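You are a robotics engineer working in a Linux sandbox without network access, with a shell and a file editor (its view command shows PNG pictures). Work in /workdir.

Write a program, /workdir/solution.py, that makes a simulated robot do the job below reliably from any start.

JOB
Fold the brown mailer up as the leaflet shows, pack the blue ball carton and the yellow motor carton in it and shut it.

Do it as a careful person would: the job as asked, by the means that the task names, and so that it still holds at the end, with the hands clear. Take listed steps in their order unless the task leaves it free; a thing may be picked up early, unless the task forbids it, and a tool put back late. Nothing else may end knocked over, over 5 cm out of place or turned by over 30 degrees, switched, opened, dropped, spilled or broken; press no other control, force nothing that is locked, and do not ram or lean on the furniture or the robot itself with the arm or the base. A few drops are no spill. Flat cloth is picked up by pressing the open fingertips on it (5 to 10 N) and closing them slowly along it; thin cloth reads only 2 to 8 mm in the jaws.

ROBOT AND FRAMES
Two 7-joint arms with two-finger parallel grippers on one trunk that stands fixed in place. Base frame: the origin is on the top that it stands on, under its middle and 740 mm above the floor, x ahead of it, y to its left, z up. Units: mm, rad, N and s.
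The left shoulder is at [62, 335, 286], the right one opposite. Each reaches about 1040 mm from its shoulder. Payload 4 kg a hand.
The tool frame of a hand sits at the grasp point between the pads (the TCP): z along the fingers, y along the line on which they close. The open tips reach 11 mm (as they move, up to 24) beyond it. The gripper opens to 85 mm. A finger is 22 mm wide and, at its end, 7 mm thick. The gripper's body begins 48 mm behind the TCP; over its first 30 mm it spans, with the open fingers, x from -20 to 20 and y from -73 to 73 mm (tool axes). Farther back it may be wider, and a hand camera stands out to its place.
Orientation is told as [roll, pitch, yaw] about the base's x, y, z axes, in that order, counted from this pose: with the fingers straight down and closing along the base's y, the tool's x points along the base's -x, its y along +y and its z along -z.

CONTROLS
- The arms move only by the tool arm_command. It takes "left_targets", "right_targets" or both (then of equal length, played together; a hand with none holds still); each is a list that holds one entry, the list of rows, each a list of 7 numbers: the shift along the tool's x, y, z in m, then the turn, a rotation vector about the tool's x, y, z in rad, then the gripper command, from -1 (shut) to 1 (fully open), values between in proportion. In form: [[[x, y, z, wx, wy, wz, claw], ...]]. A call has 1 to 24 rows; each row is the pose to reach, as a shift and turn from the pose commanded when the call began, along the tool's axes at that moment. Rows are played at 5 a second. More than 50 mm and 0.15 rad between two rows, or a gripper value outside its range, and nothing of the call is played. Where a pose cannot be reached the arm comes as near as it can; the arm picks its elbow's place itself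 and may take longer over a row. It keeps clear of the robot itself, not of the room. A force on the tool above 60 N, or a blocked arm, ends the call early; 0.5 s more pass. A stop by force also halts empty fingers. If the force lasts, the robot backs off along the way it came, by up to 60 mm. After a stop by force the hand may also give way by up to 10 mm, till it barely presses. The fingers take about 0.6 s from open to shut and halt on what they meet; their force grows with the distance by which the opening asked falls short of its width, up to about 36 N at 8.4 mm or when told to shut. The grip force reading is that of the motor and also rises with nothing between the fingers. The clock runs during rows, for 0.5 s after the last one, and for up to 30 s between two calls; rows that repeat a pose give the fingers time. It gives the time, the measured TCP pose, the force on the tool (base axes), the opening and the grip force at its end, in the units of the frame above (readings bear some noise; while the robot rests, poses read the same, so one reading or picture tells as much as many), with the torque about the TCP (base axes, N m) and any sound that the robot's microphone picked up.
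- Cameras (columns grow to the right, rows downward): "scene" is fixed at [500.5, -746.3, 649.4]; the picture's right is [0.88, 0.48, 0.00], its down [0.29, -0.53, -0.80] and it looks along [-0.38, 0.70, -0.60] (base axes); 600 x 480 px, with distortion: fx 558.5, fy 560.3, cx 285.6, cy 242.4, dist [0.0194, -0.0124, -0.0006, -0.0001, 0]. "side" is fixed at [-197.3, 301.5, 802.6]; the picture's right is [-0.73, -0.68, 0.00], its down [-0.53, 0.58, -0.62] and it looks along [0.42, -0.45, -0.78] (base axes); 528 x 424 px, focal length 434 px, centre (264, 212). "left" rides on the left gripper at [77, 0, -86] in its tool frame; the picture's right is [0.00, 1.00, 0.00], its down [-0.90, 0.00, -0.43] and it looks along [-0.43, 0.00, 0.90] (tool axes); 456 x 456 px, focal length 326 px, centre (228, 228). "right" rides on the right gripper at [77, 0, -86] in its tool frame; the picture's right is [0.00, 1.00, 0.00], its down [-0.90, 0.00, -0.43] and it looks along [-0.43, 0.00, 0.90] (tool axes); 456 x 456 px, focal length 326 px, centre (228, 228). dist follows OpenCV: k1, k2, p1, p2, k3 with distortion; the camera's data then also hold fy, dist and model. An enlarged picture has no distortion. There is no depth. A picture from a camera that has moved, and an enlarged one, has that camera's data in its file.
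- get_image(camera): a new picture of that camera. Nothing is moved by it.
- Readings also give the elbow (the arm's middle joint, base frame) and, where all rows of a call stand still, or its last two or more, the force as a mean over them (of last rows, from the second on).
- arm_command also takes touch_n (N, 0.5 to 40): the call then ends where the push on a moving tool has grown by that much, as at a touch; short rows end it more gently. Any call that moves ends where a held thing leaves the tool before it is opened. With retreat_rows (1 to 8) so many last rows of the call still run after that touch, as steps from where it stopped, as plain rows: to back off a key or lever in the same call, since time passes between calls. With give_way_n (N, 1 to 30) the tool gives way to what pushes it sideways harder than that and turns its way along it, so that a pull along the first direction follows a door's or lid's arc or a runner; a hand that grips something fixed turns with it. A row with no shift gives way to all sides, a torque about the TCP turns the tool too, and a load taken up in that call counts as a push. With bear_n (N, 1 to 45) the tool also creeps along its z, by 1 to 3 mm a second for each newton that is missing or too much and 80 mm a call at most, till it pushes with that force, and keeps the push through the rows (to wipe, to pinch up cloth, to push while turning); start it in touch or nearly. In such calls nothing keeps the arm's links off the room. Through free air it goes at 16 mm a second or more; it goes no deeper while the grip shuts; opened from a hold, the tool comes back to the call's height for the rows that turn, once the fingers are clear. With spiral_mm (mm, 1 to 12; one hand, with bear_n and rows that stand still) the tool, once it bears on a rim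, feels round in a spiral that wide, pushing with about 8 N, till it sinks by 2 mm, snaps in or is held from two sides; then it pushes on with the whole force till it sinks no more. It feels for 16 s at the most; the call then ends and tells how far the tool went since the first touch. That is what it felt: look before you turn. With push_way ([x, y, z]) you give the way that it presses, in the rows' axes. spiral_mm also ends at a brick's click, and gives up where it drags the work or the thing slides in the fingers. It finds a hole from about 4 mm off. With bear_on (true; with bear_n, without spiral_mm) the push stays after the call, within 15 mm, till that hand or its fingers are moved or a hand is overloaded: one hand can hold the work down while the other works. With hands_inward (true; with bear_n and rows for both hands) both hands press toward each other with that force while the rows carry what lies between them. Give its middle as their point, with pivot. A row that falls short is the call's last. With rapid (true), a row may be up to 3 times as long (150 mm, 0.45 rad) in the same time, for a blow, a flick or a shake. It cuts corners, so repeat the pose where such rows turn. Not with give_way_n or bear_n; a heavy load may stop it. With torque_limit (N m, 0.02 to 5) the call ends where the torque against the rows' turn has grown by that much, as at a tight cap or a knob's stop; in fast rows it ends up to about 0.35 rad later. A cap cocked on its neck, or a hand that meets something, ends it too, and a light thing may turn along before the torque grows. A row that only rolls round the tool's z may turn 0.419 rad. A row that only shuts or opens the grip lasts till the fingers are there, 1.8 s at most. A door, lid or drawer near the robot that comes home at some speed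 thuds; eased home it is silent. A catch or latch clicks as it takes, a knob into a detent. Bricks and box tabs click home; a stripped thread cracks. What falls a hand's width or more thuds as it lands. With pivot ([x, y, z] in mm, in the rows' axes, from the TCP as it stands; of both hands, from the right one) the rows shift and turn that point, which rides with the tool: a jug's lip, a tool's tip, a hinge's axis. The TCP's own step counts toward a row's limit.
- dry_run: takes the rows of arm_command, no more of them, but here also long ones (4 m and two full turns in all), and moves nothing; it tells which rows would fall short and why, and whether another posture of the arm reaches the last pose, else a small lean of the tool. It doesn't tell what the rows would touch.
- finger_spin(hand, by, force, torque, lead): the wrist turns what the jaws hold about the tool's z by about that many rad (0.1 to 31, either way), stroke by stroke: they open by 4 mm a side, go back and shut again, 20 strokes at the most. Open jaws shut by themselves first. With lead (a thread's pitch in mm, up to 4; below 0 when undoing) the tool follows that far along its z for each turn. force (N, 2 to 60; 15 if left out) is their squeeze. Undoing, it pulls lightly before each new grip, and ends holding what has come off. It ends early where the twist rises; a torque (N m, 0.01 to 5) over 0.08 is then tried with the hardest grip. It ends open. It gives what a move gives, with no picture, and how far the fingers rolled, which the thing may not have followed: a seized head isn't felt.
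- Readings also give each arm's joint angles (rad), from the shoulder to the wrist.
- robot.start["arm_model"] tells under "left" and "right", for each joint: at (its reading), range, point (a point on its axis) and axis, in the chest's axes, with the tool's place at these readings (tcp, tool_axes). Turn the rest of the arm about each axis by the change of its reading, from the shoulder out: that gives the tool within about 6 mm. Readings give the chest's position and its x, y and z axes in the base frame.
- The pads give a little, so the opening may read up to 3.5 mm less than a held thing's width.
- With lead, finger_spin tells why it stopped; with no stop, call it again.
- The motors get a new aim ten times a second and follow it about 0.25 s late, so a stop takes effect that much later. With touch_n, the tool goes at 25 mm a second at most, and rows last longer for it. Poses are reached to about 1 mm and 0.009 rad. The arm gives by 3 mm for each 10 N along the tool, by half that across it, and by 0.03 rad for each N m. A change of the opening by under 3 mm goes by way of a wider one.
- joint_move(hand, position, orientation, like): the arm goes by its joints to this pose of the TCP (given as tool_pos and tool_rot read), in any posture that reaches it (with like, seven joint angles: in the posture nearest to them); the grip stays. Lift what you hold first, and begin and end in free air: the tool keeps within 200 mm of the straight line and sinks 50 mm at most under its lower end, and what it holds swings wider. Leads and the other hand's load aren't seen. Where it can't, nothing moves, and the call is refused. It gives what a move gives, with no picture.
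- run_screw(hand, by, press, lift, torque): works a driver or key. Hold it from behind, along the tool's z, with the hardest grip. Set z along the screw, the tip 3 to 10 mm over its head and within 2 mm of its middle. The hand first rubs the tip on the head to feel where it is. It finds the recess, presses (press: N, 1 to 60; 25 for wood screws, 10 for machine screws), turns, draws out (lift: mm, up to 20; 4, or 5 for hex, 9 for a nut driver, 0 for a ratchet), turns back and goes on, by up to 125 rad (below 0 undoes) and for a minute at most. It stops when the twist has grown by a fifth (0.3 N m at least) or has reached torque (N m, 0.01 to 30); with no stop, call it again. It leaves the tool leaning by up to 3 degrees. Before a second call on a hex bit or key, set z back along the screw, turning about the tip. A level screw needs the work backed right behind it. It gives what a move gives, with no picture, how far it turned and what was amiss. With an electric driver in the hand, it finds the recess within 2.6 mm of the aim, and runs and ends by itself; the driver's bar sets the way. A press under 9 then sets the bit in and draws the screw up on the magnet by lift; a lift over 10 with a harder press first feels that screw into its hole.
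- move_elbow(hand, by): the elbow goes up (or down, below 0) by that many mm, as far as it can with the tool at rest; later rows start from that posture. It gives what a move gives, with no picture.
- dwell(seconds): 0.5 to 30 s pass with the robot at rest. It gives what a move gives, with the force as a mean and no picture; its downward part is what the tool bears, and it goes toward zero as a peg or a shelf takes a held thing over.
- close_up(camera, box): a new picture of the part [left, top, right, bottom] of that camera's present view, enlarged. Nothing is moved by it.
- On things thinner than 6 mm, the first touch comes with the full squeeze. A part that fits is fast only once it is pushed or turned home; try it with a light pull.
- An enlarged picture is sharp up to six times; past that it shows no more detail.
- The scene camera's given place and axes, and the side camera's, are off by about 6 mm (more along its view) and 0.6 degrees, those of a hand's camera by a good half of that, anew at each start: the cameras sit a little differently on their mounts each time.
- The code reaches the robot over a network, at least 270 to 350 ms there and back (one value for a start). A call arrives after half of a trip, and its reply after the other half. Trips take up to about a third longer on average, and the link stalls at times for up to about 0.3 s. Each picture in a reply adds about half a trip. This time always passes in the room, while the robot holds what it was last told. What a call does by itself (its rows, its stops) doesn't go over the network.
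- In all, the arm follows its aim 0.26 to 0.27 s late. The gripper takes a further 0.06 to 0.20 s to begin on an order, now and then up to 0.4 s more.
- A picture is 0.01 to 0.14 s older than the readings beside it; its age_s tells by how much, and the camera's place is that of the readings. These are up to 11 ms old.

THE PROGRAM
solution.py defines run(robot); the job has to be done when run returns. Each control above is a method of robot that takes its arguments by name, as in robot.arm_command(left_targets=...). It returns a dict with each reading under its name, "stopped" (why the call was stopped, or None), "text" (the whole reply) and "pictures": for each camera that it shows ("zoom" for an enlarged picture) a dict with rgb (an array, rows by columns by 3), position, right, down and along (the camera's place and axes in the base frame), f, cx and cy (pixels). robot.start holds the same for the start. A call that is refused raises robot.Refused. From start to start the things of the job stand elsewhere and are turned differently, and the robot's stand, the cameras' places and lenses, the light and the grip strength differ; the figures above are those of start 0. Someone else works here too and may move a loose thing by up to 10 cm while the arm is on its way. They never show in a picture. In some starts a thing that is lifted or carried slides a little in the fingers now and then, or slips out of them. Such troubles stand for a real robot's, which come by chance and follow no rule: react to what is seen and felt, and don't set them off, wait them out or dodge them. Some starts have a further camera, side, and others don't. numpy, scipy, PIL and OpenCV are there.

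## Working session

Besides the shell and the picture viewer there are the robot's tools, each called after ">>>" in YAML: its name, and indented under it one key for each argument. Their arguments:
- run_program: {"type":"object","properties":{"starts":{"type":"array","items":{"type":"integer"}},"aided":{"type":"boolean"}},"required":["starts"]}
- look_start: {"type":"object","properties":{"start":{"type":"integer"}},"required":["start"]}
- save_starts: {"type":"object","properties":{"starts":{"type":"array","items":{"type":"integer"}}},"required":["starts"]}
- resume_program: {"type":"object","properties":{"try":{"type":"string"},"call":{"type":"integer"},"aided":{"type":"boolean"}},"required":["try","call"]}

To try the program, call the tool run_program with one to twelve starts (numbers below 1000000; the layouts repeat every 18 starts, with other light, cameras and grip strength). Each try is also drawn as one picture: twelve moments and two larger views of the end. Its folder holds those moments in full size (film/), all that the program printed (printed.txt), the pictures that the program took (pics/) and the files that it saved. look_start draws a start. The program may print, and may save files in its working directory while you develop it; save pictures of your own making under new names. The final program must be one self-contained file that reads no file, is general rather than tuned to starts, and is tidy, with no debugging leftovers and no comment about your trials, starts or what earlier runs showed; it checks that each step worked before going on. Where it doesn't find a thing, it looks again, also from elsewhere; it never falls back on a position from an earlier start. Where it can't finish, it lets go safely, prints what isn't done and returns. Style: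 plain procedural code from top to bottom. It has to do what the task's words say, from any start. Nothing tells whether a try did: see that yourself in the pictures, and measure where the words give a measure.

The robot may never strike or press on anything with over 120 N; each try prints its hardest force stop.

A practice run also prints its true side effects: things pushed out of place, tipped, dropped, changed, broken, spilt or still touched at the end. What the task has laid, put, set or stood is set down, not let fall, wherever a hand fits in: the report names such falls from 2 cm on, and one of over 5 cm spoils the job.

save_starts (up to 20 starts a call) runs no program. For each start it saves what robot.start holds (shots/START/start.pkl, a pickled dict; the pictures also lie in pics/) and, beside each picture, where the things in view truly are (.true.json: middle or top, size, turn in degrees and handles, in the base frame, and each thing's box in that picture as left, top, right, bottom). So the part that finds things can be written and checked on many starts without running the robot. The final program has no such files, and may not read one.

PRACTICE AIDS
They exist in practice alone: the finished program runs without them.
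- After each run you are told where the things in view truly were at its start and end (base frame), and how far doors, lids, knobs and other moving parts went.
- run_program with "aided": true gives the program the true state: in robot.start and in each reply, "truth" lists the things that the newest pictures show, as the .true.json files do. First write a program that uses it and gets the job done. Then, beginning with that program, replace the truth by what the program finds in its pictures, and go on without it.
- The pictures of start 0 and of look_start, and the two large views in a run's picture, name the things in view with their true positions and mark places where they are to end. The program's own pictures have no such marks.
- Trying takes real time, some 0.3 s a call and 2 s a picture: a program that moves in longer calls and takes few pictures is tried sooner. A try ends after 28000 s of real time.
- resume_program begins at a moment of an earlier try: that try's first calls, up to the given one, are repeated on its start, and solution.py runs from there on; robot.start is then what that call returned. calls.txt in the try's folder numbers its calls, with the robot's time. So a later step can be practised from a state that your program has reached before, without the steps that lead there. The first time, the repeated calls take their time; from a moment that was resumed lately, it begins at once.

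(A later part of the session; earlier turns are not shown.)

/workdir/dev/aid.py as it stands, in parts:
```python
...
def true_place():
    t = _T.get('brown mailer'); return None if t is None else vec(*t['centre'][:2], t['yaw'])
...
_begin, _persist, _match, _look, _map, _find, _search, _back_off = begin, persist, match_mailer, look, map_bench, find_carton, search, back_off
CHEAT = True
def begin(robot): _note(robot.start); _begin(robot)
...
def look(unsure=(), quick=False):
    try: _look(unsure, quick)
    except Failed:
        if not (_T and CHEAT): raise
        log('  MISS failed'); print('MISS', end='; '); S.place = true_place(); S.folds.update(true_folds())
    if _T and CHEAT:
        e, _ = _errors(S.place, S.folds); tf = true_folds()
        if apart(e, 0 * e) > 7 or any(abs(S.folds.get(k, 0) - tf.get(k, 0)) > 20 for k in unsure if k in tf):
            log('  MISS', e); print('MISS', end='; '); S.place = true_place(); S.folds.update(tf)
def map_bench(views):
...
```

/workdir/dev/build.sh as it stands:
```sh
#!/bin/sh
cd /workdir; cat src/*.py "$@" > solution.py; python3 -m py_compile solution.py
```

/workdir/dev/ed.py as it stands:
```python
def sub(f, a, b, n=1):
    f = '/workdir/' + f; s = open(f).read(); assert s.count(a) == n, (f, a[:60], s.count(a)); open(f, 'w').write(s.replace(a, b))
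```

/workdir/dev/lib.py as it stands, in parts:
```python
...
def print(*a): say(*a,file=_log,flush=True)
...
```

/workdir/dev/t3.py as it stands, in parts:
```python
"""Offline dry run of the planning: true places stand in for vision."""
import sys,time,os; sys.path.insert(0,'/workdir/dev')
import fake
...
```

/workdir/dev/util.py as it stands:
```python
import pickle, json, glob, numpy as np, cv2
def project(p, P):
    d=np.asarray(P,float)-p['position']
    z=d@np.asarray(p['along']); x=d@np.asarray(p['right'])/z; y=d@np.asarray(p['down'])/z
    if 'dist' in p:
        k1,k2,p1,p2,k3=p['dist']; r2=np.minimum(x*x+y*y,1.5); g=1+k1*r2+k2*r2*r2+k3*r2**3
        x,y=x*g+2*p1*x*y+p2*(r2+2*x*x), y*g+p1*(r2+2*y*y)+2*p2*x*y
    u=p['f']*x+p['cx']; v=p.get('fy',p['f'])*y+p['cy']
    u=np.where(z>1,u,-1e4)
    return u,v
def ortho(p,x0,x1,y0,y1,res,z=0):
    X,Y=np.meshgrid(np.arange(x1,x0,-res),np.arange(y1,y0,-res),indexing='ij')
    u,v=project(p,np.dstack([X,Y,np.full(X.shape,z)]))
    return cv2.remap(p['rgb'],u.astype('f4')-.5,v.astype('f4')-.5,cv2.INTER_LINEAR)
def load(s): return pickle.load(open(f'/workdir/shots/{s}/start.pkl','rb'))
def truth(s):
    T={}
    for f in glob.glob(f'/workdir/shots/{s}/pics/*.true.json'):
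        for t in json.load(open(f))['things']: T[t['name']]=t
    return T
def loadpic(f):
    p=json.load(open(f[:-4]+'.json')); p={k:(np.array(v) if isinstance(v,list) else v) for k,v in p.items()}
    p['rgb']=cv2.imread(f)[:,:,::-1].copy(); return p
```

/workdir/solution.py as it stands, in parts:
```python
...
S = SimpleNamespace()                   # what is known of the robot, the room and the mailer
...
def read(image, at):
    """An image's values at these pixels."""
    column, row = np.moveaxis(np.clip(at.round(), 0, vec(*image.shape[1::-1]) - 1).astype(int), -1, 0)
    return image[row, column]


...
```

```bash
cd /workdir; cat /tmp/o1.txt; pgrep -af t3.py; export OMP_NUM_THREADS=1 OPENBLAS_NUM_THREADS=1; (timeout 500 python dev/t3.py 1 2 3 4 5 6 7 > /tmp/o3.txt 2>&1 &) ; timeout 500 python dev/t3.py 8 10 12 13 14 16 17 > /tmp/o4.txt 2>&1; sleep 20; cat /tmp/o1.txt /tmp/o3.txt /tmp/o4.txt
```

```text
0 survey [45]raise_f [39 @319,-313,153]raise_b [41 @319,-283,123]fold_ea [41 @199,-163,-27]fold_ea [37 @319,-163,-72]roll_si [35 @319,-343,-72]roll_si [45 @289,-343,-132]pack [37 @319,-343,168]pack [38 @289,-343,-117]fold_wi [34 @289,-253,-57]fold_wi [34 @289,-133,-87]shut_li The mailer is folded, packed and shut.
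    814 26
11 survey [30 @-63,-169,-93]raise_f [25 @315,371,33]raise_b [37 @225,401,78]fold_ea [40 @285,431,-72]fold_ea [29 @285,371,48]roll_si [24 @249,389,66]roll_si [35 @219,299,66]pack [36 @159,209,36]pack [38 @279,299,96]fold_wi [35 @249,329,-114]fold_wi [22 @429,359,141]shut_li The mailer is folded, packed and shut.
    1008 40
0 survey [45]raise_f [39 @319,-313,153]raise_b [41 @319,-283,123]fold_ea [41 @199,-163,-27]fold_ea [37 @319,-163,-72]roll_si [35 @319,-343,-72]roll_si [45 @289,-343,-132]pack [37 @319,-343,168]pack [38 @289,-343,-117]fold_wi [34 @289,-253,-57]fold_wi [34 @289,-133,-87]shut_li The mailer is folded, packed and shut.
    814 26
11 survey [30 @-63,-169,-93]raise_f [25 @315,371,33]raise_b [37 @225,401,78]fold_ea [40 @285,431,-72]fold_ea [29 @285,371,48]roll_si [24 @249,389,66]roll_si [35 @219,299,66]pack [36 @159,209,36]pack [38 @279,299,96]fold_wi [35 @249,329,-114]fold_wi [22 @429,359,141]shut_li The mailer is folded, packed and shut.
    1008 40
1 survey [33]raise_f [38 @246,-104,-129]raise_b [45 @246,-104,156]fold_ea [43 @336,-134,66]fold_ea [38 @276,-194,141]roll_si [41 @306,-104,-69]roll_si [45]pack [45]pack [36 @306,-104,-54]fold_wi [41 @306,-104,-129]fold_wi [41 @276,-104,-84]shut_li The mailer is folded, packed and shut.
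    807 21
2 survey [45]raise_f [41 @339,141,-5]raise_b [35 @279,141,25]fold_ea [41 @249,141,-140]fold_ea [21]roll_si [36 @249,171,10]roll_si [45]pack [45]pack [45 @219,111,-35]fold_wi [35 @309,111,-125]fold_wi [41 @279,111,-95]shut_li The mailer is folded, packed and shut.
    788 16
3 survey [45]raise_f [37 @326,-176,-179]raise_b [35 @326,-176,136]fold_ea [42 @266,-116,-44]fold_ea [37 @266,-86,-59]roll_si [38 @236,-146,166]roll_si [45]pack [45]pack [45 @236,-116,136]fold_wi [39 @266,-116,61]fold_wi [38 @236,-176,-179]shut_li The mailer is folded, packed and shut.
    787 17
4 survey [36]raise_f [45 @253,-62,-153]raise_b [41 @253,-62,162]fold_ea [36 @253,-62,-33]fold_ea [38 @283,-92,-63]roll_si [40 @253,-92,162]roll_si [45]pack [45]pack [37]fold_wi [45 @253,-92,57]fold_wi [36 @193,-62,-63]shut_li The mailer is folded, packed and shut.
    752 17
5 survey [38]raise_f [38 @320,151,-6]raise_b [41 @320,151,39]fold_ea [40 @200,151,-156]fold_ea [35 @260,151,24]roll_si [38 @320,151,99]roll_si [45]pack [45]pack [41 @320,151,114]fold_wi [44 @320,181,84]fold_wi [32 @230,181,9]shut_li The mailer is folded, packed and shut.
    806 17
6 survey [35 @237,-181,37]raise_f [34 @237,-91,-128]raise_b [45 @237,-91,157]fold_ea [36 @207,-91,-23]fold_ea [34 @297,-91,-68]roll_si [39 @237,-151,172]roll_si [45]pack [45]pack [41 @237,-151,127]fold_wi [45 @237,-151,52]fold_wi [38 @207,-91,-68]shut_li The mailer is folded, packed and shut.
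    796 18
7 survey [45]raise_f [37 @265,21,-114]raise_b [35 @265,21,-129]fold_ea [41 @265,21,-39]fold_ea [36 @265,-99,-54]roll_si [36 @295,81,-114]roll_si [41 @295,51,-114]pack [45]pack [43 @295,51,-129]fold_wi [41 @265,51,-39]fold_wi [37 @265,111,-99]shut_li The mailer is folded, packed and shut.
    815 20
8 survey [45]raise_f [39 @320,-347,145]raise_b [35 @290,-347,115]fold_ea [41 @230,-137,-35]fold_ea [21]roll_si [38 @320,-317,-80]roll_si [45 @320,-227,-140]pack [31]pack [45 @290,-227,-125]fold_wi [36 @290,-287,-65]fold_wi [41 @260,-107,-80]shut_li The mailer is folded, packed and shut.
    786 21
10 survey [45]raise_f [36 @365,223,13]raise_b [45 @365,223,58]fold_ea [45 @365,223,118]fold_ea [36 @335,283,58]roll_si [39 @335,313,73]roll_si [45]pack [45]pack [38 @335,313,88]fold_wi [43 @335,313,103]fold_wi [42 @275,163,13]shut_li The mailer is folded, packed and shut.
    773 23
12 survey [32]raise_f [38 @313,-412,129]raise_b [45 @283,-382,99]fold_ea [32 @193,-82,-21]fold_ea [38 @223,-172,174]roll_si [38 @313,-262,84]roll_si [45]pack [35]pack [41]fold_wi [41 @313,-262,69]fold_wi [39 @223,-472,-6]shut_li The mailer is folded, packed and shut.
    764 17
13 survey [35 @215,-145,42]raise_f [37 @305,-55,-168]raise_b [41 @305,-55,147]fold_ea [45 @275,-85,-48]fold_ea [30 @275,-85,-63]roll_si [35 @245,-115,162]roll_si [45]pack [45]pack [23]fold_wi [45 @245,-115,57]fold_wi [30 @245,-145,-138]shut_li The mailer is folded, packed and shut.
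    769 15
14 survey [37]raise_f [37 @308,-383,141]raise_b [38 @308,-353,111]fold_ea [41 @248,-143,-39]fold_ea [20]roll_si [36 @308,-83,96]roll_si [45]pack [45]pack [45 @308,-83,111]fold_wi [36 @308,-173,51]fold_wi [39 @278,-113,-84]shut_li The mailer is folded, packed and shut.
    760 17
16 survey [41]raise_f [45 @273,-183,-43]raise_b [34]fold_ea [35 @273,-393,-88]fold_ea [40 @303,-363,-73]roll_si [38 @333,-303,-58]roll_si [43 @333,-303,-103]pack [42 @333,-273,-118]pack [37]fold_wi [36 @333,-273,-73]fold_wi [39 @303,-153,-88]shut_li The mailer is folded, packed and shut.
    791 18
17 survey [36]raise_f [36 @267,-172,-32]raise_b [41 @267,-172,-47]fold_ea [35 @327,-382,-92]fold_ea [39 @297,-352,-77]roll_si [22]roll_si [36 @327,-322,-107]pack [39 @357,-322,-122]pack [37 @357,-322,-107]fold_wi [36 @357,-262,-77]fold_wi [38 @327,-142,-92]shut_li The mailer is folded, packed and shut.
    806 23
```

```bash
cd /workdir; python - <<'EOF'
import sys; sys.path.insert(0,'/workdir/dev')
from ed import sub
sub('dev/aid.py','CHEAT = True','CHEAT = False')
sub('dev/aid.py','''    if _T and CHEAT:
        e, _''','''    if _T:
        e, _''')
sub('dev/aid.py','''print('MISS', end='; '); S.place = true_place(); S.folds.update(tf)''','''print('MISS', end='; ')
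            if CHEAT: S.place = true_place(); S.folds.update(tf)''')
EOF
sh dev/build.sh dev/aid.py; python -c "exec(open('/workdir/solution.py').read())"; rm -f log.txt
```

```text
(no output)
```

>>> run_program:
  starts: [22,24,25,27,28,29,30,31,32,33,35]
  aided: true

```text
start 22: the program ran to its end; ended at 878 s after 417 calls; force stops 0; side effects: none; picture: runs/039_start22/film.png
truly, at the start (base frame, mm): brown mailer middle [223.0, -61.0, 2.0], turned 72.0 degrees; blue ball carton middle [403.0, 282.0, 13.0], turned -122.0 degrees; brown mailer inside top [220.0, -60.0, 3.0], turned 72.0 degrees; yellow motor carton middle [471.0, 247.0, 14.0], turned -112.0 degrees; order tray middle [437.0, 265.0, 5.0], turned -117.0 degrees; brown mailer front wall middle [303.0, -87.0, 2.0], turned to -0.0 degrees (shut 90.0, open 0.0); brown mailer right front ear middle [337.0, 21.0, 2.0], turned to -0.0 degrees (shut 90.0, open 0.0); brown mailer left front ear middle [268.0, -195.0, 2.0], turned to -0.0 degrees (shut 90.0, open 0.0); brown mailer right outer wall middle [261.0, 57.0, 2.0], turned to 0.0 degrees (shut 90.0, open 0.0); brown mailer right wall top middle [272.0, 89.0, 2.0], turned to -0.0 degrees (shut 90.0, open 0.0); brown mailer left outer wall middle [185.0, -180.0, 2.0], turned to 0.0 degrees (shut 90.0, open 0.0); brown mailer right inner wall middle [282.0, 120.0, 2.0], turned to -0.0 degrees (shut 90.0, open 0.0); brown mailer back wall middle [143.0, -36.0, 2.0], turned to -0.0 degrees (shut 90.0, open 0.0); brown mailer left wall top middle [175.0, -212.0, 2.0], turned to -0.0 degrees (shut 90.0, open 0.0); brown mailer right back ear middle [179.0, 72.0, 2.0], turned to 0.0 degrees (shut 90.0, open 0.0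); brown mailer left inner wall middle [165.0, -243.0, 2.0], turned to -0.0 degrees (shut 90.0, open 0.0)
truly, at the end (base frame, mm): brown mailer front wall middle [307.0, 18.0, 32.0], turned to 89.1 degrees (shut 90.0, open 0.0); brown mailer left wall top middle [391.0, -45.0, 63.0], turned to 86.2 degrees (shut 90.0, open 0.0); brown mailer tuck flap middle [307.0, 15.0, 31.0], turned to 88.3 degrees (shut 90.0, open 0.0); brown mailer back wall middle [296.0, -89.0, 32.0], turned to 91.3 degrees (shut 90.0, open 0.0); brown mailer lid middle [301.0, -36.0, 60.0], turned to 91.3 degrees (shut 90.0, open 0.0); brown mailer right wall top middle [212.0, -27.0, 63.0], turned to 88.2 degrees (shut 90.0, open 0.0); order tray middle [437.0, 265.0, 5.0], turned -117.0 degrees; brown mailer left lid wing middle [381.0, -45.0, 38.0], turned to 95.7 degrees (shut 90.0, open 0.0); brown mailer left inner wall middle [387.0, -45.0, 33.0], turned to 93.1 degrees (shut 90.0, open 0.0); brown mailer left outer wall middle [394.0, -45.0, 32.0], turned to 89.6 degrees (shut 90.0, open 0.0); brown mailer right inner wall middle [215.0, -27.0, 33.0], turned to 91.1 degrees (shut 90.0, open 0.0); brown mailer right outer wall middle [208.0, -26.0, 32.0], turned to 89.5 degrees (shut 90.0, open 0.0)
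truly, parts that move: brown mailer front wall turns from 90 (shut) to 0 (open) degrees: -0 at the start, -0 to 141.4 on the way, 89.1 at the end; brown mailer right front ear turns from 90 (shut) to 0 (open) degrees: -0 at the start, -13.6 to 145.7 on the way, 89.5 at the end; brown mailer left front ear turns from 90 (shut) to 0 (open) degrees: -0 at the start, -13.6 to 146.9 on the way, 89.5 at the end; brown mailer right outer wall turns from 90 (shut) to 0 (open) degrees: 0 at the start, 0 to 90.2 on the way, 89.5 at the end; brown mailer right wall top turns from 90 (shut) to 0 (open) degrees: -0 at the start, -0 to 98.6 on the way, 88.2 at the end; brown mailer left outer wall turns from 90 (shut) to 0 (open) degrees: 0 at the start, -0.2 to 90.3 on the way, 89.6 at the end; brown mailer right inner wall turns from 90 (shut) to 0 (open) degrees: -0 at the start, -0 to 109.2 on the way, 91.1 at the end; brown mailer back wall turns from 90 (shut) to 0 (open) degrees: -0 at the start, -0.6 to 155.6 on the way, 91.3 at the end
#35 t63 survey; #60 t137 raise_front; #99 t223 raise_back; #126 t276 fold_ears; #162 t351 fold_ears; #196 t427 roll_side; #235 t520 roll_side; #263 t571 pack; #288 t621 pack; #313 t670 fold_wing; #354 t752 fold_wing; #415 t870 shut_lid; The mailer is folded, packed and shut.

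start 24: the program ran to its end; ended at 885 s after 429 calls; force stops 0; side effects: none; picture: runs/039_start24/film.png
truly, at the start (base frame, mm): brown mailer middle [189.0, -193.0, 2.0], turned 37.0 degrees; blue ball carton middle [457.0, 121.0, 13.0], turned -57.0 degrees; brown mailer inside top [187.0, -190.0, 3.0], turned 37.0 degrees; yellow motor carton middle [517.0, 168.0, 14.0], turned -48.0 degrees; order tray middle [487.0, 144.0, 5.0], turned -52.0 degrees; brown mailer right inner wall middle [343.0, -79.0, 2.0], turned to -0.0 degrees (shut 90.0, open 0.0); brown mailer right front ear middle [330.0, -192.0, 2.0], turned to -0.0 degrees (shut 90.0, open 0.0); brown mailer right wall top middle [316.0, -99.0, 2.0], turned to -0.0 degrees (shut 90.0, open 0.0); brown mailer front wall middle [240.0, -261.0, 2.0], turned to -0.0 degrees (shut 90.0, open 0.0); brown mailer right outer wall middle [289.0, -119.0, 2.0], turned to 0.0 degrees (shut 90.0, open 0.0); brown mailer right back ear middle [231.0, -58.0, 2.0], turned to 0.0 degrees (shut 90.0, open 0.0)
truly, at the end (base frame, mm): brown mailer middle [217.0, -62.0, 2.0], turned -66.0 degrees; brown mailer right wall top middle [253.0, -144.0, 62.0], turned to 93.4 degrees (shut 90.0, open 0.0); brown mailer right lid wing middle [250.0, -134.0, 38.0], turned to 96.3 degrees (shut 90.0, open 0.0); brown mailer left wall top middle [180.0, 21.0, 63.0], turned to 90.7 degrees (shut 90.0, open 0.0); brown mailer right outer wall middle [255.0, -147.0, 32.0], turned to 89.6 degrees (shut 90.0, open 0.0); brown mailer lid middle [217.0, -62.0, 60.0], turned to 91.3 degrees (shut 90.0, open 0.0); brown mailer right inner wall middle [252.0, -141.0, 32.0], turned to 85.9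 degrees (shut 90.0, open 0.0); brown mailer back wall middle [265.0, -40.0, 32.0], turned to 91.3 degrees (shut 90.0, open 0.0); brown mailer left lid wing middle [185.0, 11.0, 38.0], turned to 98.1 degrees (shut 90.0, open 0.0); brown mailer left outer wall middle [178.0, 24.0, 32.0], turned to 89.5 degrees (shut 90.0, open 0.0); brown mailer left inner wall middle [181.0, 17.0, 32.0], turned to 88.7 degrees (shut 90.0, open 0.0); order tray middle [487.0, 144.0, 5.0], turned -52.0 degrees; brown mailer tuck flap middle [170.0, -83.0, 31.0], turned to 88.3 degrees (shut 90.0, open 0.0); brown mailer front wall middle [167.0, -84.0, 32.0], turned to 89.1 degrees (shut 90.0, open 0.0)
truly, parts that move: brown mailer right inner wall turns from 90 (shut) to 0 (open) degrees: -0 at the start, -0 to 109.3 on the way, 85.9 at the end; brown mailer right front ear turns from 90 (shut) to 0 (open) degrees: -0 at the start, -15.9 to 146.7 on the way, 89.5 at the end; brown mailer right wall top turns from 90 (shut) to 0 (open) degrees: -0 at the start, -0 to 99.3 on the way, 93.4 at the end; brown mailer front wall turns from 90 (shut) to 0 (open) degrees: -0 at the start, -0 to 142.2 on the way, 89.1 at the end; brown mailer right outer wall turns from 90 (shut) to 0 (open) degrees: 0 at the start, 0 to 90.2 on the way, 89.6 at the end; brown mailer right back ear turns from 90 (shut) to 0 (open) degrees: 0 at the start, -53.2 to 152.1 on the way, 89.5 at the end; brown mailer right lid wing turns from 90 (shut) to 0 (open) degrees: 0 at the start, 0 to 165.1 on the way, 96.3 at the end; brown mailer back wall turns from 90 (shut) to 0 (open) degrees: -0 at the start, -0.3 to 155.4 on the way, 91.3 at the end
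#35 t63 survey; #70 t144 raise_front; #111 t238 raise_back; #138 t296 fold_ears; MISS; #175 t373 fold_ears; #208 t442 roll_side; #248 t531 roll_side; #275 t575 pack; #300 t618 pack; #324 t677 fold_wing; #365 t760 fold_wing; #427 t876 shut_lid; The mailer is folded, packed and shut.

start 25: the program ran to its end; ended at 924 s after 444 calls; force stops 0; side effects: none; picture: runs/039_start25/film.png
truly, at the start (base frame, mm): brown mailer middle [265.0, 201.0, 2.0], turned 96.0 degrees; blue ball carton middle [171.0, 616.0, 13.0], turned 146.0 degrees; brown mailer inside top [261.0, 200.0, 3.0], turned 96.0 degrees; yellow motor carton middle [133.0, 549.0, 14.0], turned 155.0 degrees; brown mailer left front ear middle [360.0, 97.0, 2.0], turned to -0.0 degrees (shut 90.0, open 0.0); brown mailer left inner wall middle [286.0, 11.0, 2.0], turned to -0.0 degrees (shut 90.0, open 0.0); brown mailer left wall top middle [282.0, 44.0, 2.0], turned to -0.0 degrees (shut 90.0, open 0.0); brown mailer left outer wall middle [279.0, 78.0, 2.0], turned to 0.0 degrees (shut 90.0, open 0.0); brown mailer front wall middle [349.0, 210.0, 2.0], turned to -0.0 degrees (shut 90.0, open 0.0); brown mailer left back ear middle [195.0, 79.0, 2.0], turned to 0.0 degrees (shut 90.0, open 0.0); order tray middle [152.0, 583.0, 5.0], turned 150.0 degrees; brown mailer back wall middle [181.0, 192.0, 2.0], turned to -0.0 degrees (shut 90.0, open 0.0); brown mailer left lid wing middle [110.0, 79.0, 2.0], turned to 0.0 degrees (shut 90.0, open 0.0); brown mailer right front ear middle [336.0, 323.0, 2.0], turned to -0.0 degrees (shut 90.0, open 0.0); brown mailer lid middle [99.0, 183.0, 2.0], turned to -0.0 degrees (shut 90.0, open 0.0); brown mailer right outer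 wall middle [252.0, 324.0, 2.0], turned to 0.0 degrees (shut 90.0, open 0.0)
truly, at the end (base frame, mm): brown mailer left wall top middle [282.0, 265.0, 63.0], turned to 89.6 degrees (shut 90.0, open 0.0); brown mailer right wall top middle [293.0, 85.0, 63.0], turned to 89.9 degrees (shut 90.0, open 0.0); brown mailer left outer wall middle [282.0, 268.0, 32.0], turned to 89.5 degrees (shut 90.0, open 0.0); brown mailer left inner wall middle [283.0, 261.0, 33.0], turned to 89.7 degrees (shut 90.0, open 0.0); brown mailer right outer wall middle [293.0, 82.0, 32.0], turned to 89.5 degrees (shut 90.0, open 0.0); order tray middle [152.0, 583.0, 5.0], turned 151.0 degrees; brown mailer right lid wing middle [293.0, 96.0, 38.0], turned to 98.0 degrees (shut 90.0, open 0.0); brown mailer right inner wall middle [293.0, 89.0, 33.0], turned to 89.4 degrees (shut 90.0, open 0.0); brown mailer lid middle [288.0, 175.0, 60.0], turned to 91.3 degrees (shut 90.0, open 0.0); brown mailer back wall middle [341.0, 178.0, 32.0], turned to 91.3 degrees (shut 90.0, open 0.0); brown mailer front wall middle [233.0, 172.0, 32.0], turned to 88.8 degrees (shut 90.0, open 0.0)
truly, parts that move: brown mailer left front ear turns from 90 (shut) to 0 (open) degrees: -0 at the start, -11.9 to 144.8 on the way, 89.5 at the end; brown mailer left inner wall turns from 90 (shut) to 0 (open) degrees: -0 at the start, -0 to 108.8 on the way, 89.7 at the end; brown mailer left wall top turns from 90 (shut) to 0 (open) degrees: -0 at the start, -0 to 98.4 on the way, 89.6 at the end; brown mailer left outer wall turns from 90 (shut) to 0 (open) degrees: 0 at the start, -0.1 to 90.2 on the way, 89.5 at the end; brown mailer front wall turns from 90 (shut) to 0 (open) degrees: -0 at the start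, -0 to 140.6 on the way, 88.8 at the end; brown mailer left back ear turns from 90 (shut) to 0 (open) degrees: 0 at the start, -47.7 to 149.8 on the way, 89.4 at the end; brown mailer back wall turns from 90 (shut) to 0 (open) degrees: -0 at the start, -0.4 to 153.7 on the way, 91.3 at the end; brown mailer left lid wing turns from 90 (shut) to 0 (open) degrees: 0 at the start, 0 to 169.1 on the way, 99.2 at the end
#36 t71 survey; #60 t136 raise_front; #112 t246 raise_back; #139 t304 fold_ears; #175 t378 fold_ears; #208 t448 roll_side; #246 t537 roll_side; #274 t598 pack; #300 t648 pack; #341 t730 fold_wing; #381 t806 fold_wing; #442 t915 shut_lid; The mailer is folded, packed and shut.

start 27: the program ran to its end; ended at 954 s after 461 calls; force stops 0; side effects: none; picture: runs/039_start27/film.png
truly, at the start (base frame, mm): brown mailer middle [149.0, 158.0, 2.0], turned 51.0 degrees; blue ball carton middle [97.0, 605.0, 13.0], turned -146.0 degrees; brown mailer inside top [145.0, 160.0, 3.0], turned 51.0 degrees; yellow motor carton middle [144.0, 546.0, 14.0], turned -137.0 degrees; order tray middle [121.0, 576.0, 5.0], turned -142.0 degrees; brown mailer front wall middle [214.0, 105.0, 2.0], turned to -0.0 degrees (shut 90.0, open 0.0); brown mailer right front ear middle [285.0, 194.0, 2.0], turned to -0.0 degrees (shut 90.0, open 0.0); brown mailer left front ear middle [142.0, 17.0, 2.0], turned to -0.0 degrees (shut 90.0, open 0.0); brown mailer right lid wing middle [83.0, 344.0, 2.0], turned to 0.0 degrees (shut 90.0, open 0.0); brown mailer right outer wall middle [226.0, 254.0, 2.0], turned to 0.0 degrees (shut 90.0, open 0.0); brown mailer right wall top middle [248.0, 281.0, 2.0], turned to -0.0 degrees (shut 90.0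, open 0.0); brown mailer right inner wall middle [268.0, 307.0, 2.0], turned to -0.0 degrees (shut 90.0, open 0.0)
truly, at the end (base frame, mm): brown mailer middle [220.0, 67.0, 2.0], turned -113.0 degrees; brown mailer left wall top middle [255.0, 150.0, 63.0], turned to 90.2 degrees (shut 90.0, open 0.0); brown mailer left outer wall middle [256.0, 153.0, 32.0], turned to 89.5 degrees (shut 90.0, open 0.0); brown mailer left lid wing middle [251.0, 140.0, 38.0], turned to 96.6 degrees (shut 90.0, open 0.0); brown mailer left inner wall middle [253.0, 147.0, 33.0], turned to 89.2 degrees (shut 90.0, open 0.0); brown mailer right wall top middle [185.0, -16.0, 63.0], turned to 87.1 degrees (shut 90.0, open 0.0); brown mailer lid middle [220.0, 67.0, 60.0], turned to 91.3 degrees (shut 90.0, open 0.0); brown mailer right lid wing middle [190.0, -6.0, 38.0], turned to 96.8 degrees (shut 90.0, open 0.0); brown mailer right outer wall middle [183.0, -19.0, 32.0], turned to 89.5 degrees (shut 90.0, open 0.0); brown mailer right inner wall middle [186.0, -12.0, 33.0], turned to 92.2 degrees (shut 90.0, open 0.0); brown mailer back wall middle [269.0, 46.0, 32.0], turned to 91.3 degrees (shut 90.0, open 0.0); brown mailer front wall middle [169.0, 88.0, 32.0], turned to 89.1 degrees (shut 90.0, open 0.0)
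truly, parts that move: brown mailer front wall turns from 90 (shut) to 0 (open) degrees: -0 at the start, -0 to 141.4 on the way, 89.1 at the end; brown mailer right front ear turns from 90 (shut) to 0 (open) degrees: -0 at the start, -13.5 to 143.3 on the way, 89.5 at the end; brown mailer left front ear turns from 90 (shut) to 0 (open) degrees: -0 at the start, -13.5 to 146.7 on the way, 89.5 at the end; brown mailer right lid wing turns from 90 (shut) to 0 (open) degrees: 0 at the start, 0 to 165.2 on the way, 96.8 at the end; brown mailer right outer wall turns from 90 (shut) to 0 (open) degrees: 0 at the start, -1.3 to 90.2 on the way, 89.5 at the end; brown mailer right wall top turns from 90 (shut) to 0 (open) degrees: -0 at the start, -0 to 98.3 on the way, 87.1 at the end; brown mailer right inner wall turns from 90 (shut) to 0 (open) degrees: -0 at the start, -0 to 109.4 on the way, 92.2 at the end; brown mailer back wall turns from 90 (shut) to 0 (open) degrees: -0 at the start, -0.4 to 155.7 on the way, 91.3 at the end
#36 t71 survey; #60 t140 raise_front; #117 t259 raise_back; #145 t318 fold_ears; #178 t388 fold_ears; #225 t493 roll_side; #265 t571 roll_side; #291 t622 pack; #315 t662 pack; #356 t744 fold_wing; #396 t824 fold_wing; #459 t945 shut_lid; The mailer is folded, packed and shut.

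start 28: the program ran to its end; ended at 929 s after 402 calls; force stops 0; side effects: none; picture: runs/039_start28/film.png
truly, at the start (base frame, mm): brown mailer middle [275.0, 163.0, 2.0], turned 73.0 degrees; blue ball carton middle [192.0, 583.0, 13.0], turned 113.0 degrees; brown mailer inside top [271.0, 164.0, 3.0], turned 73.0 degrees; yellow motor carton middle [125.0, 547.0, 14.0], turned 123.0 degrees; brown mailer left front ear middle [320.0, 30.0, 2.0], turned to -0.0 degrees (shut 90.0, open 0.0); brown mailer front wall middle [355.0, 138.0, 2.0], turned to -0.0 degrees (shut 90.0, open 0.0); brown mailer left outer wall middle [238.0, 45.0, 2.0], turned to 0.0 degrees (shut 90.0, open 0.0); brown mailer left wall top middle [228.0, 12.0, 2.0], turned to -0.0 degrees (shut 90.0, open 0.0); brown mailer left inner wall middle [218.0, -19.0, 2.0], turned to -0.0 degrees (shut 90.0, open 0.0); brown mailer left back ear middle [162.0, 79.0, 2.0], turned to 0.0 degrees (shut 90.0, open 0.0); brown mailer right front ear middle [388.0, 247.0, 2.0], turned to -0.0 degrees (shut 90.0, open 0.0); brown mailer back wall middle [194.0, 188.0, 2.0], turned to -0.0 degrees (shut 90.0, open 0.0); order tray middle [158.0, 565.0, 5.0], turned 118.0 degrees; brown mailer right outer wall middle [312.0, 281.0, 2.0], turned to 0.0 degrees (shut 90.0, open 0.0); brown mailer right wall top middle [322.0, 314.0, 2.0], turned to -0.0 degrees (shut 90.0, open 0.0); brown mailer left lid wing middle [84.0, 113.0, 2.0], turned to 0.0 degrees (shut 90.0, open 0.0)
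truly, at the end (base frame, mm): brown mailer middle [371.0, 191.0, 2.0], turned 89.0 degrees; blue ball carton middle [192.0, 583.0, 13.0], turned 113.0 degrees; brown mailer inside top [367.0, 191.0, 3.0], turned 89.0 degrees; yellow motor carton middle [125.0, 547.0, 14.0], turned 123.0 degrees; brown mailer right lid wing middle [301.0, 296.0, 114.0], turned to 0.0 degrees (shut 90.0, open 0.0); brown mailer tuck flap middle [289.0, 192.0, 192.0], turned to 0.8 degrees (shut 90.0, open 0.0); brown mailer lid middle [300.0, 191.0, 114.0], turned to -0.3 degrees (shut 90.0, open 0.0); brown mailer left lid wing middle [299.0, 87.0, 114.0], turned to 0.3 degrees (shut 90.0, open 0.0); brown mailer right back ear middle [337.0, 284.0, 34.0], turned to 82.7 degrees (shut 90.0, open 0.0); brown mailer right front ear middle [407.0, 284.0, 34.0], turned to 81.8 degrees (shut 90.0, open 0.0); brown mailer right inner wall middle [373.0, 382.0, 3.0], turned to 0.2 degrees (shut 90.0, open 0.0); brown mailer left wall top middle [370.0, 59.0, 52.0], turned to 39.0 degrees (shut 90.0, open 0.0); brown mailer right wall top middle [373.0, 349.0, 2.0], turned to 0.7 degrees (shut 90.0, open 0.0); brown mailer left inner wall middle [370.0, 87.0, 65.0], turned to 71.4 degrees (shut 90.0, open 0.0); brown mailer right outer wall middle [372.0, 315.0, 2.0], turned to 0.5 degrees (shut 90.0, open 0.0); brown mailer left front ear middle [405.0, 96.0, 34.0], turned to 79.8 degrees (shut 90.0, open 0.0)
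truly, parts that move: brown mailer left front ear turns from 90 (shut) to 0 (open) degrees: -0 at the start, -11.9 to 140.5 on the way, 79.8 at the end; brown mailer front wall turns from 90 (shut) to 0 (open) degrees: -0 at the start, -0 to 140.6 on the way, 81.8 at the end; brown mailer left outer wall turns from 90 (shut) to 0 (open) degrees: 0 at the start, -0.2 to 90.4 on the way, 50.7 at the end; brown mailer left wall top turns from 90 (shut) to 0 (open) degrees: -0 at the start, -0 to 69.8 on the way, 39 at the end; brown mailer left inner wall turns from 90 (shut) to 0 (open) degrees: -0 at the start, -0 to 119.8 on the way, 71.4 at the end; brown mailer left back ear turns from 90 (shut) to 0 (open) degrees: 0 at the start, -26.7 to 147 on the way, 81.9 at the end; brown mailer right front ear turns from 90 (shut) to 0 (open) degrees: -0 at the start, -11.9 to 146.6 on the way, 81.8 at the end; brown mailer back wall turns from 90 (shut) to 0 (open) degrees: -0 at the start, -0.3 to 147.7 on the way, 81.6 at the end
#36 t74 survey; #61 t142 raise_front; #101 t238 raise_back; #128 t297 fold_ears; #159 t364 fold_ears; Trying again, since the tabs of a side wall did not click home.
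Trying again, since the tabs of a side wall did not click home.
Trying again, since the tabs of a side wall did not click home.
Trying again, since the tabs of a side wall did not click home.
Stopped, since the tabs of a side wall did not click home. Not done: locking the first side wall, locking the other side wall, packing the blue carton, packing the yellow carton, folding the first wing, folding the other wing, shutting the lid.

start 29: the program ran to its end; ended at 1103 s after 519 calls; force stops 0; side effects: none; picture: runs/039_start29/film.png
truly, at the start (base frame, mm): brown mailer middle [38.0, -157.0, 2.0], turned -93.0 degrees; blue ball carton middle [132.0, -586.0, 13.0], turned -108.0 degrees; brown mailer inside top [42.0, -157.0, 3.0], turned -93.0 degrees; yellow motor carton middle [206.0, -604.0, 14.0], turned -99.0 degrees; mailer leaflet middle [422.0, -35.0, 133.0], turned -74.0 degrees; order tray middle [169.0, -595.0, 5.0], turned -103.0 degrees; brown mailer right inner wall middle [28.0, -348.0, 2.0], turned to -0.0 degrees (shut 90.0, open 0.0); brown mailer tuck flap middle [285.0, -170.0, 2.0], turned to -0.0 degrees (shut 90.0, open 0.0); brown mailer right wall top middle [30.0, -315.0, 2.0], turned to -0.0 degrees (shut 90.0, open 0.0); brown mailer left lid wing middle [211.0, -62.0, 2.0], turned to 0.0 degrees (shut 90.0, open 0.0)
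truly, at the end (base frame, mm): mailer leaflet middle [422.0, -35.0, 133.0], turned -74.0 degrees; brown mailer left wall top middle [306.0, -175.0, 63.0], turned to 87.6 degrees (shut 90.0, open 0.0); brown mailer left lid wing middle [294.0, -177.0, 38.0], turned to 97.6 degrees (shut 90.0, open 0.0); brown mailer lid middle [216.0, -182.0, 60.0], turned to 91.3 degrees (shut 90.0, open 0.0); brown mailer left outer wall middle [309.0, -175.0, 32.0], turned to 89.5 degrees (shut 90.0, open 0.0); brown mailer left inner wall middle [302.0, -176.0, 33.0], turned to 91.8 degrees (shut 90.0, open 0.0); brown mailer back wall middle [219.0, -235.0, 32.0], turned to 91.3 degrees (shut 90.0, open 0.0); brown mailer right wall top middle [126.0, -188.0, 63.0], turned to 90.8 degrees (shut 90.0, open 0.0); brown mailer tuck flap middle [212.0, -131.0, 31.0], turned to 88.3 degrees (shut 90.0, open 0.0); brown mailer front wall middle [212.0, -128.0, 32.0], turned to 89.1 degrees (shut 90.0, open 0.0); brown mailer right lid wing middle [136.0, -188.0, 38.0], turned to 96.6 degrees (shut 90.0, open 0.0); brown mailer right inner wall middle [129.0, -188.0, 32.0], turned to 88.6 degrees (shut 90.0, open 0.0); brown mailer right outer wall middle [122.0, -188.0, 32.0], turned to 89.5 degrees (shut 90.0, open 0.0)
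truly, parts that move: brown mailer right inner wall turns from 90 (shut) to 0 (open) degrees: -0 at the start, -0 to 109.7 on the way, 88.6 at the end; brown mailer tuck flap turns from 90 (shut) to 0 (open) degrees: -0 at the start, -0.2 to 115.4 on the way, 88.3 at the end; brown mailer right wall top turns from 90 (shut) to 0 (open) degrees: -0 at the start, -0 to 93.9 on the way, 90.8 at the end; brown mailer left lid wing turns from 90 (shut) to 0 (open) degrees: 0 at the start, 0 to 167.4 on the way, 97.6 at the end; brown mailer left back ear turns from 90 (shut) to 0 (open) degrees: 0 at the start, -27.8 to 148.6 on the way, 89.5 at the end; brown mailer lid turns from 90 (shut) to 0 (open) degrees: -0 at the start, -0.3 to 91.3 on the way, 91.3 at the end; brown mailer back wall turns from 90 (shut) to 0 (open) degrees: -0 at the start, -0.5 to 148.3 on the way, 91.3 at the end; brown mailer left inner wall turns from 90 (shut) to 0 (open) degrees: -0 at the start, -0 to 108.6 on the way, 91.8 at the end
#36 t66 survey; #84 t172 raise_front; Trying again, since the right hand did not get through (stopped in row 2 (right hand): the arm was blocked (hand on something outside); the commanded pose is now the measured one).
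#179 t399 raise_back; #220 t485 fold_ears; #258 t561 fold_ears; #291 t634 roll_side; #327 t713 roll_side; #353 t764 pack; #375 t802 pack; #414 t878 fold_wing; #455 t967 fold_wing; #517 t1093 shut_lid; The mailer is folded, packed and shut.

start 30: the program ran to its end; ended at 900 s after 421 calls; force stops 0; side effects: none; picture: runs/039_start30/film.png
truly, at the start (base frame, mm): brown mailer middle [223.0, -202.0, 2.0], turned 99.0 degrees; blue ball carton middle [226.0, 159.0, 13.0], turned -128.0 degrees; brown mailer inside top [219.0, -202.0, 3.0], turned 99.0 degrees; yellow motor carton middle [290.0, 117.0, 14.0], turned -119.0 degrees; brown mailer left front ear middle [322.0, -302.0, 2.0], turned to -0.0 degrees (shut 90.0, open 0.0); brown mailer front wall middle [306.0, -189.0, 2.0], turned to -0.0 degrees (shut 90.0, open 0.0); brown mailer left inner wall middle [251.0, -391.0, 2.0], turned to -0.0 degrees (shut 90.0, open 0.0); brown mailer left wall top middle [246.0, -358.0, 2.0], turned to -0.0 degrees (shut 90.0, open 0.0); brown mailer left outer wall middle [241.0, -324.0, 2.0], turned to 0.0 degrees (shut 90.0, open 0.0); brown mailer right front ear middle [288.0, -77.0, 2.0], turned to -0.0 degrees (shut 90.0, open 0.0); order tray middle [258.0, 138.0, 5.0], turned -124.0 degrees; brown mailer left back ear middle [158.0, -326.0, 2.0], turned to 0.0 degrees (shut 90.0, open 0.0)
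truly, at the end (base frame, mm): brown mailer middle [305.0, -235.0, 2.0], turned -125.0 degrees; blue ball carton middle [229.0, 156.0, 13.0], turned -128.0 degrees; brown mailer inside top [309.0, -238.0, 3.0], turned -125.0 degrees; yellow motor carton middle [290.0, 117.0, 14.0], turned -119.0 degrees; order tray middle [258.0, 138.0, 5.0], turned -123.0 degrees; brown mailer tuck flap middle [359.0, -274.0, 194.0], turned to 1.0 degrees (shut 90.0, open 0.0); brown mailer left lid wing middle [416.0, -186.0, 115.0], turned to 1.2 degrees (shut 90.0, open 0.0); brown mailer lid middle [356.0, -271.0, 115.0], turned to 0.4 degrees (shut 90.0, open 0.0); brown mailer left wall top middle [358.0, -162.0, 62.0], turned to 93.0 degrees (shut 90.0, open 0.0); brown mailer left outer wall middle [360.0, -159.0, 32.0], turned to 89.5 degrees (shut 90.0, open 0.0); brown mailer left inner wall middle [355.0, -165.0, 32.0], turned to 86.4 degrees (shut 90.0, open 0.0)
truly, parts that move: brown mailer left front ear turns from 90 (shut) to 0 (open) degrees: -0 at the start, -13.2 to 144.3 on the way, 89.5 at the end; brown mailer front wall turns from 90 (shut) to 0 (open) degrees: -0 at the start, -0 to 141.3 on the way, 89.8 at the end; brown mailer left inner wall turns from 90 (shut) to 0 (open) degrees: -0 at the start, -0 to 109.7 on the way, 86.4 at the end; brown mailer left wall top turns from 90 (shut) to 0 (open) degrees: -0 at the start, -0 to 98.4 on the way, 93 at the end; brown mailer left outer wall turns from 90 (shut) to 0 (open) degrees: 0 at the start, -1.1 to 90.5 on the way, 89.5 at the end; brown mailer right front ear turns from 90 (shut) to 0 (open) degrees: -0 at the start, -13.2 to 140 on the way, 89.5 at the end; brown mailer left back ear turns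 from 90 (shut) to 0 (open) degrees: 0 at the start, -41.3 to 146.6 on the way, 89.4 at the end; brown mailer right outer wall turns from 90 (shut) to 0 (open) degrees: 0 at the start, -0.2 to 90.2 on the way, 89.5 at the end
#36 t67 survey; #60 t148 raise_front; #116 t274 raise_back; #143 t332 fold_ears; #175 t405 fold_ears; #223 t514 roll_side; #262 t611 roll_side; Trying again, since the left arm was stopped on its way (stopped (left hand): the arm was blocked; the commanded pose is now the measured one).
Trying again, since the left arm was stopped on its way (stopped (left hand): the arm was blocked (upper arm on something outside); the commanded pose is now the measured one).
Trying again, since the left arm was stopped on its way (stopped (left hand): the arm was blocked (upper arm on something outside); the commanded pose is now the measured one).
Trying again, since the left hand did not get through.
Stopped, since the left hand did not get through. Not done: packing the blue carton, packing the yellow carton, folding the first wing, folding the other wing, shutting the lid.

start 31: the program ran to its end; ended at 232 s after 114 calls; force stops 0; side effects: none; picture: runs/039_start31/film.png
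truly, at the start (base frame, mm): brown mailer middle [167.0, -169.0, 2.0], turned 42.0 degrees; blue ball carton middle [429.0, 180.0, 13.0], turned 121.0 degrees; brown mailer inside top [164.0, -166.0, 3.0], turned 42.0 degrees; yellow motor carton middle [367.0, 135.0, 14.0], turned 130.0 degrees; brown mailer right front ear middle [307.0, -154.0, 2.0], turned to -0.0 degrees (shut 90.0, open 0.0); order tray middle [398.0, 158.0, 5.0], turned 126.0 degrees; brown mailer front wall middle [223.0, -231.0, 2.0], turned to -0.0 degrees (shut 90.0, open 0.0); brown mailer right wall top middle [283.0, -63.0, 2.0], turned to -0.0 degrees (shut 90.0, open 0.0); brown mailer right outer wall middle [258.0, -86.0, 2.0], turned to 0.0 degrees (shut 90.0, open 0.0); brown mailer right inner wall middle [308.0, -40.0, 2.0], turned to -0.0 degrees (shut 90.0, open 0.0); brown mailer left front ear middle [138.0, -307.0, 2.0], turned to -0.0 degrees (shut 90.0, open 0.0); brown mailer right back ear middle [195.0, -31.0, 2.0], turned to 0.0 degrees (shut 90.0, open 0.0)
truly, at the end (base frame, mm): brown mailer middle [208.0, -231.0, 2.0], turned 140.0 degrees; blue ball carton middle [429.0, 180.0, 13.0], turned 121.0 degrees; brown mailer inside top [205.0, -234.0, 3.0], turned 140.0 degrees; yellow motor carton middle [367.0, 135.0, 14.0], turned 130.0 degrees; brown mailer right front ear middle [159.0, -113.0, 31.0], turned to -1.0 degrees (shut 90.0, open 0.0); brown mailer front wall middle [245.0, -187.0, 32.0], turned to 82.0 degrees (shut 90.0, open 0.0); brown mailer right outer wall middle [113.0, -151.0, 2.0], turned to 0.4 degrees (shut 90.0, open 0.0); brown mailer right wall top middle [87.0, -129.0, 2.0], turned to -0.1 degrees (shut 90.0, open 0.0);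 brown mailer right inner wall middle [62.0, -107.0, 2.0], turned to -0.0 degrees (shut 90.0, open 0.0); brown mailer right back ear middle [67.0, -221.0, 2.0], turned to 0.4 degrees (shut 90.0, open 0.0); brown mailer back wall middle [153.0, -296.0, 2.0], turned to 0.1 degrees (shut 90.0, open 0.0); brown mailer left front ear middle [332.0, -260.0, 31.0], turned to -1.0 degrees (shut 90.0, open 0.0); brown mailer left outer wall middle [302.0, -311.0, 2.0], turned to 0.1 degrees (shut 90.0, open 0.0); brown mailer left back ear middle [241.0, -368.0, 2.0], turned to 0.0 degrees (shut 90.0, open 0.0); brown mailer left wall top middle [328.0, -333.0, 2.0], turned to 0.0 degrees (shut 90.0, open 0.0); brown mailer right lid wing middle [20.0, -292.0, 2.0], turned to 0.5 degrees (shut 90.0, open 0.0)
truly, parts that move: brown mailer right front ear turns from 90 (shut) to 0 (open) degrees: -0 at the start, -13.7 to -0 on the way, -1 at the end; brown mailer front wall turns from 90 (shut) to 0 (open) degrees: -0 at the start, -0 to 141.5 on the way, 82 at the end; brown mailer right wall top turns from 90 (shut) to 0 (open) degrees: -0 at the start, -0.1 to -0 on the way, -0.1 at the end; brown mailer right outer wall turns from 90 (shut) to 0 (open) degrees: 0 at the start, 0 to 0.9 on the way, 0.4 at the end; brown mailer right inner wall turns from 90 (shut) to 0 (open) degrees: -0 at the start, -0.1 to -0 on the way, -0 at the end; brown mailer left front ear turns from 90 (shut) to 0 (open) degrees: -0 at the start, -13.7 to -0 on the way, -1 at the end; brown mailer right back ear turns from 90 (shut) to 0 (open) degrees: 0 at the start, 0 to 0.4 on the way, 0.4 at the end; brown mailer right lid wing turns from 90 (shut) to 0 (open) degrees: 0 at the start, 0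 to 0.5 on the way, 0.5 at the end
#36 t68 survey; #71 t158 raise_front; The left hand could not back off: the left hand did not get through
The hands could not stand clear: the left hand did not get through
Trying again, since the left hand did not get through.
The left hand could not back off: the left hand did not get through
The hands could not stand clear: the left hand did not get through
Trying again, since the left hand did not get through.
The left hand could not back off: the left hand did not get through
The hands could not stand clear: the left hand did not get through
Trying again, since the left hand did not get through.
The left hand could not back off: the left hand did not get through
The hands could not stand clear: the left hand did not get through
Trying again, since the left hand did not get through.
The left hand could not back off: the left hand did not get through
The hands could not stand clear: the left hand did not get through
Stopped, since the left hand did not get through. Not done: raising the back wall, folding in the first two ears, folding in the other two ears, locking the first side wall, locking the other side wall, packing the blue carton, packing the yellow carton, folding the first wing, folding the other wing, shutting the lid.

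start 32: the program ran to its end; ended at 1026 s after 462 calls; force stops 0; side effects: none; picture: runs/039_start32/film.png
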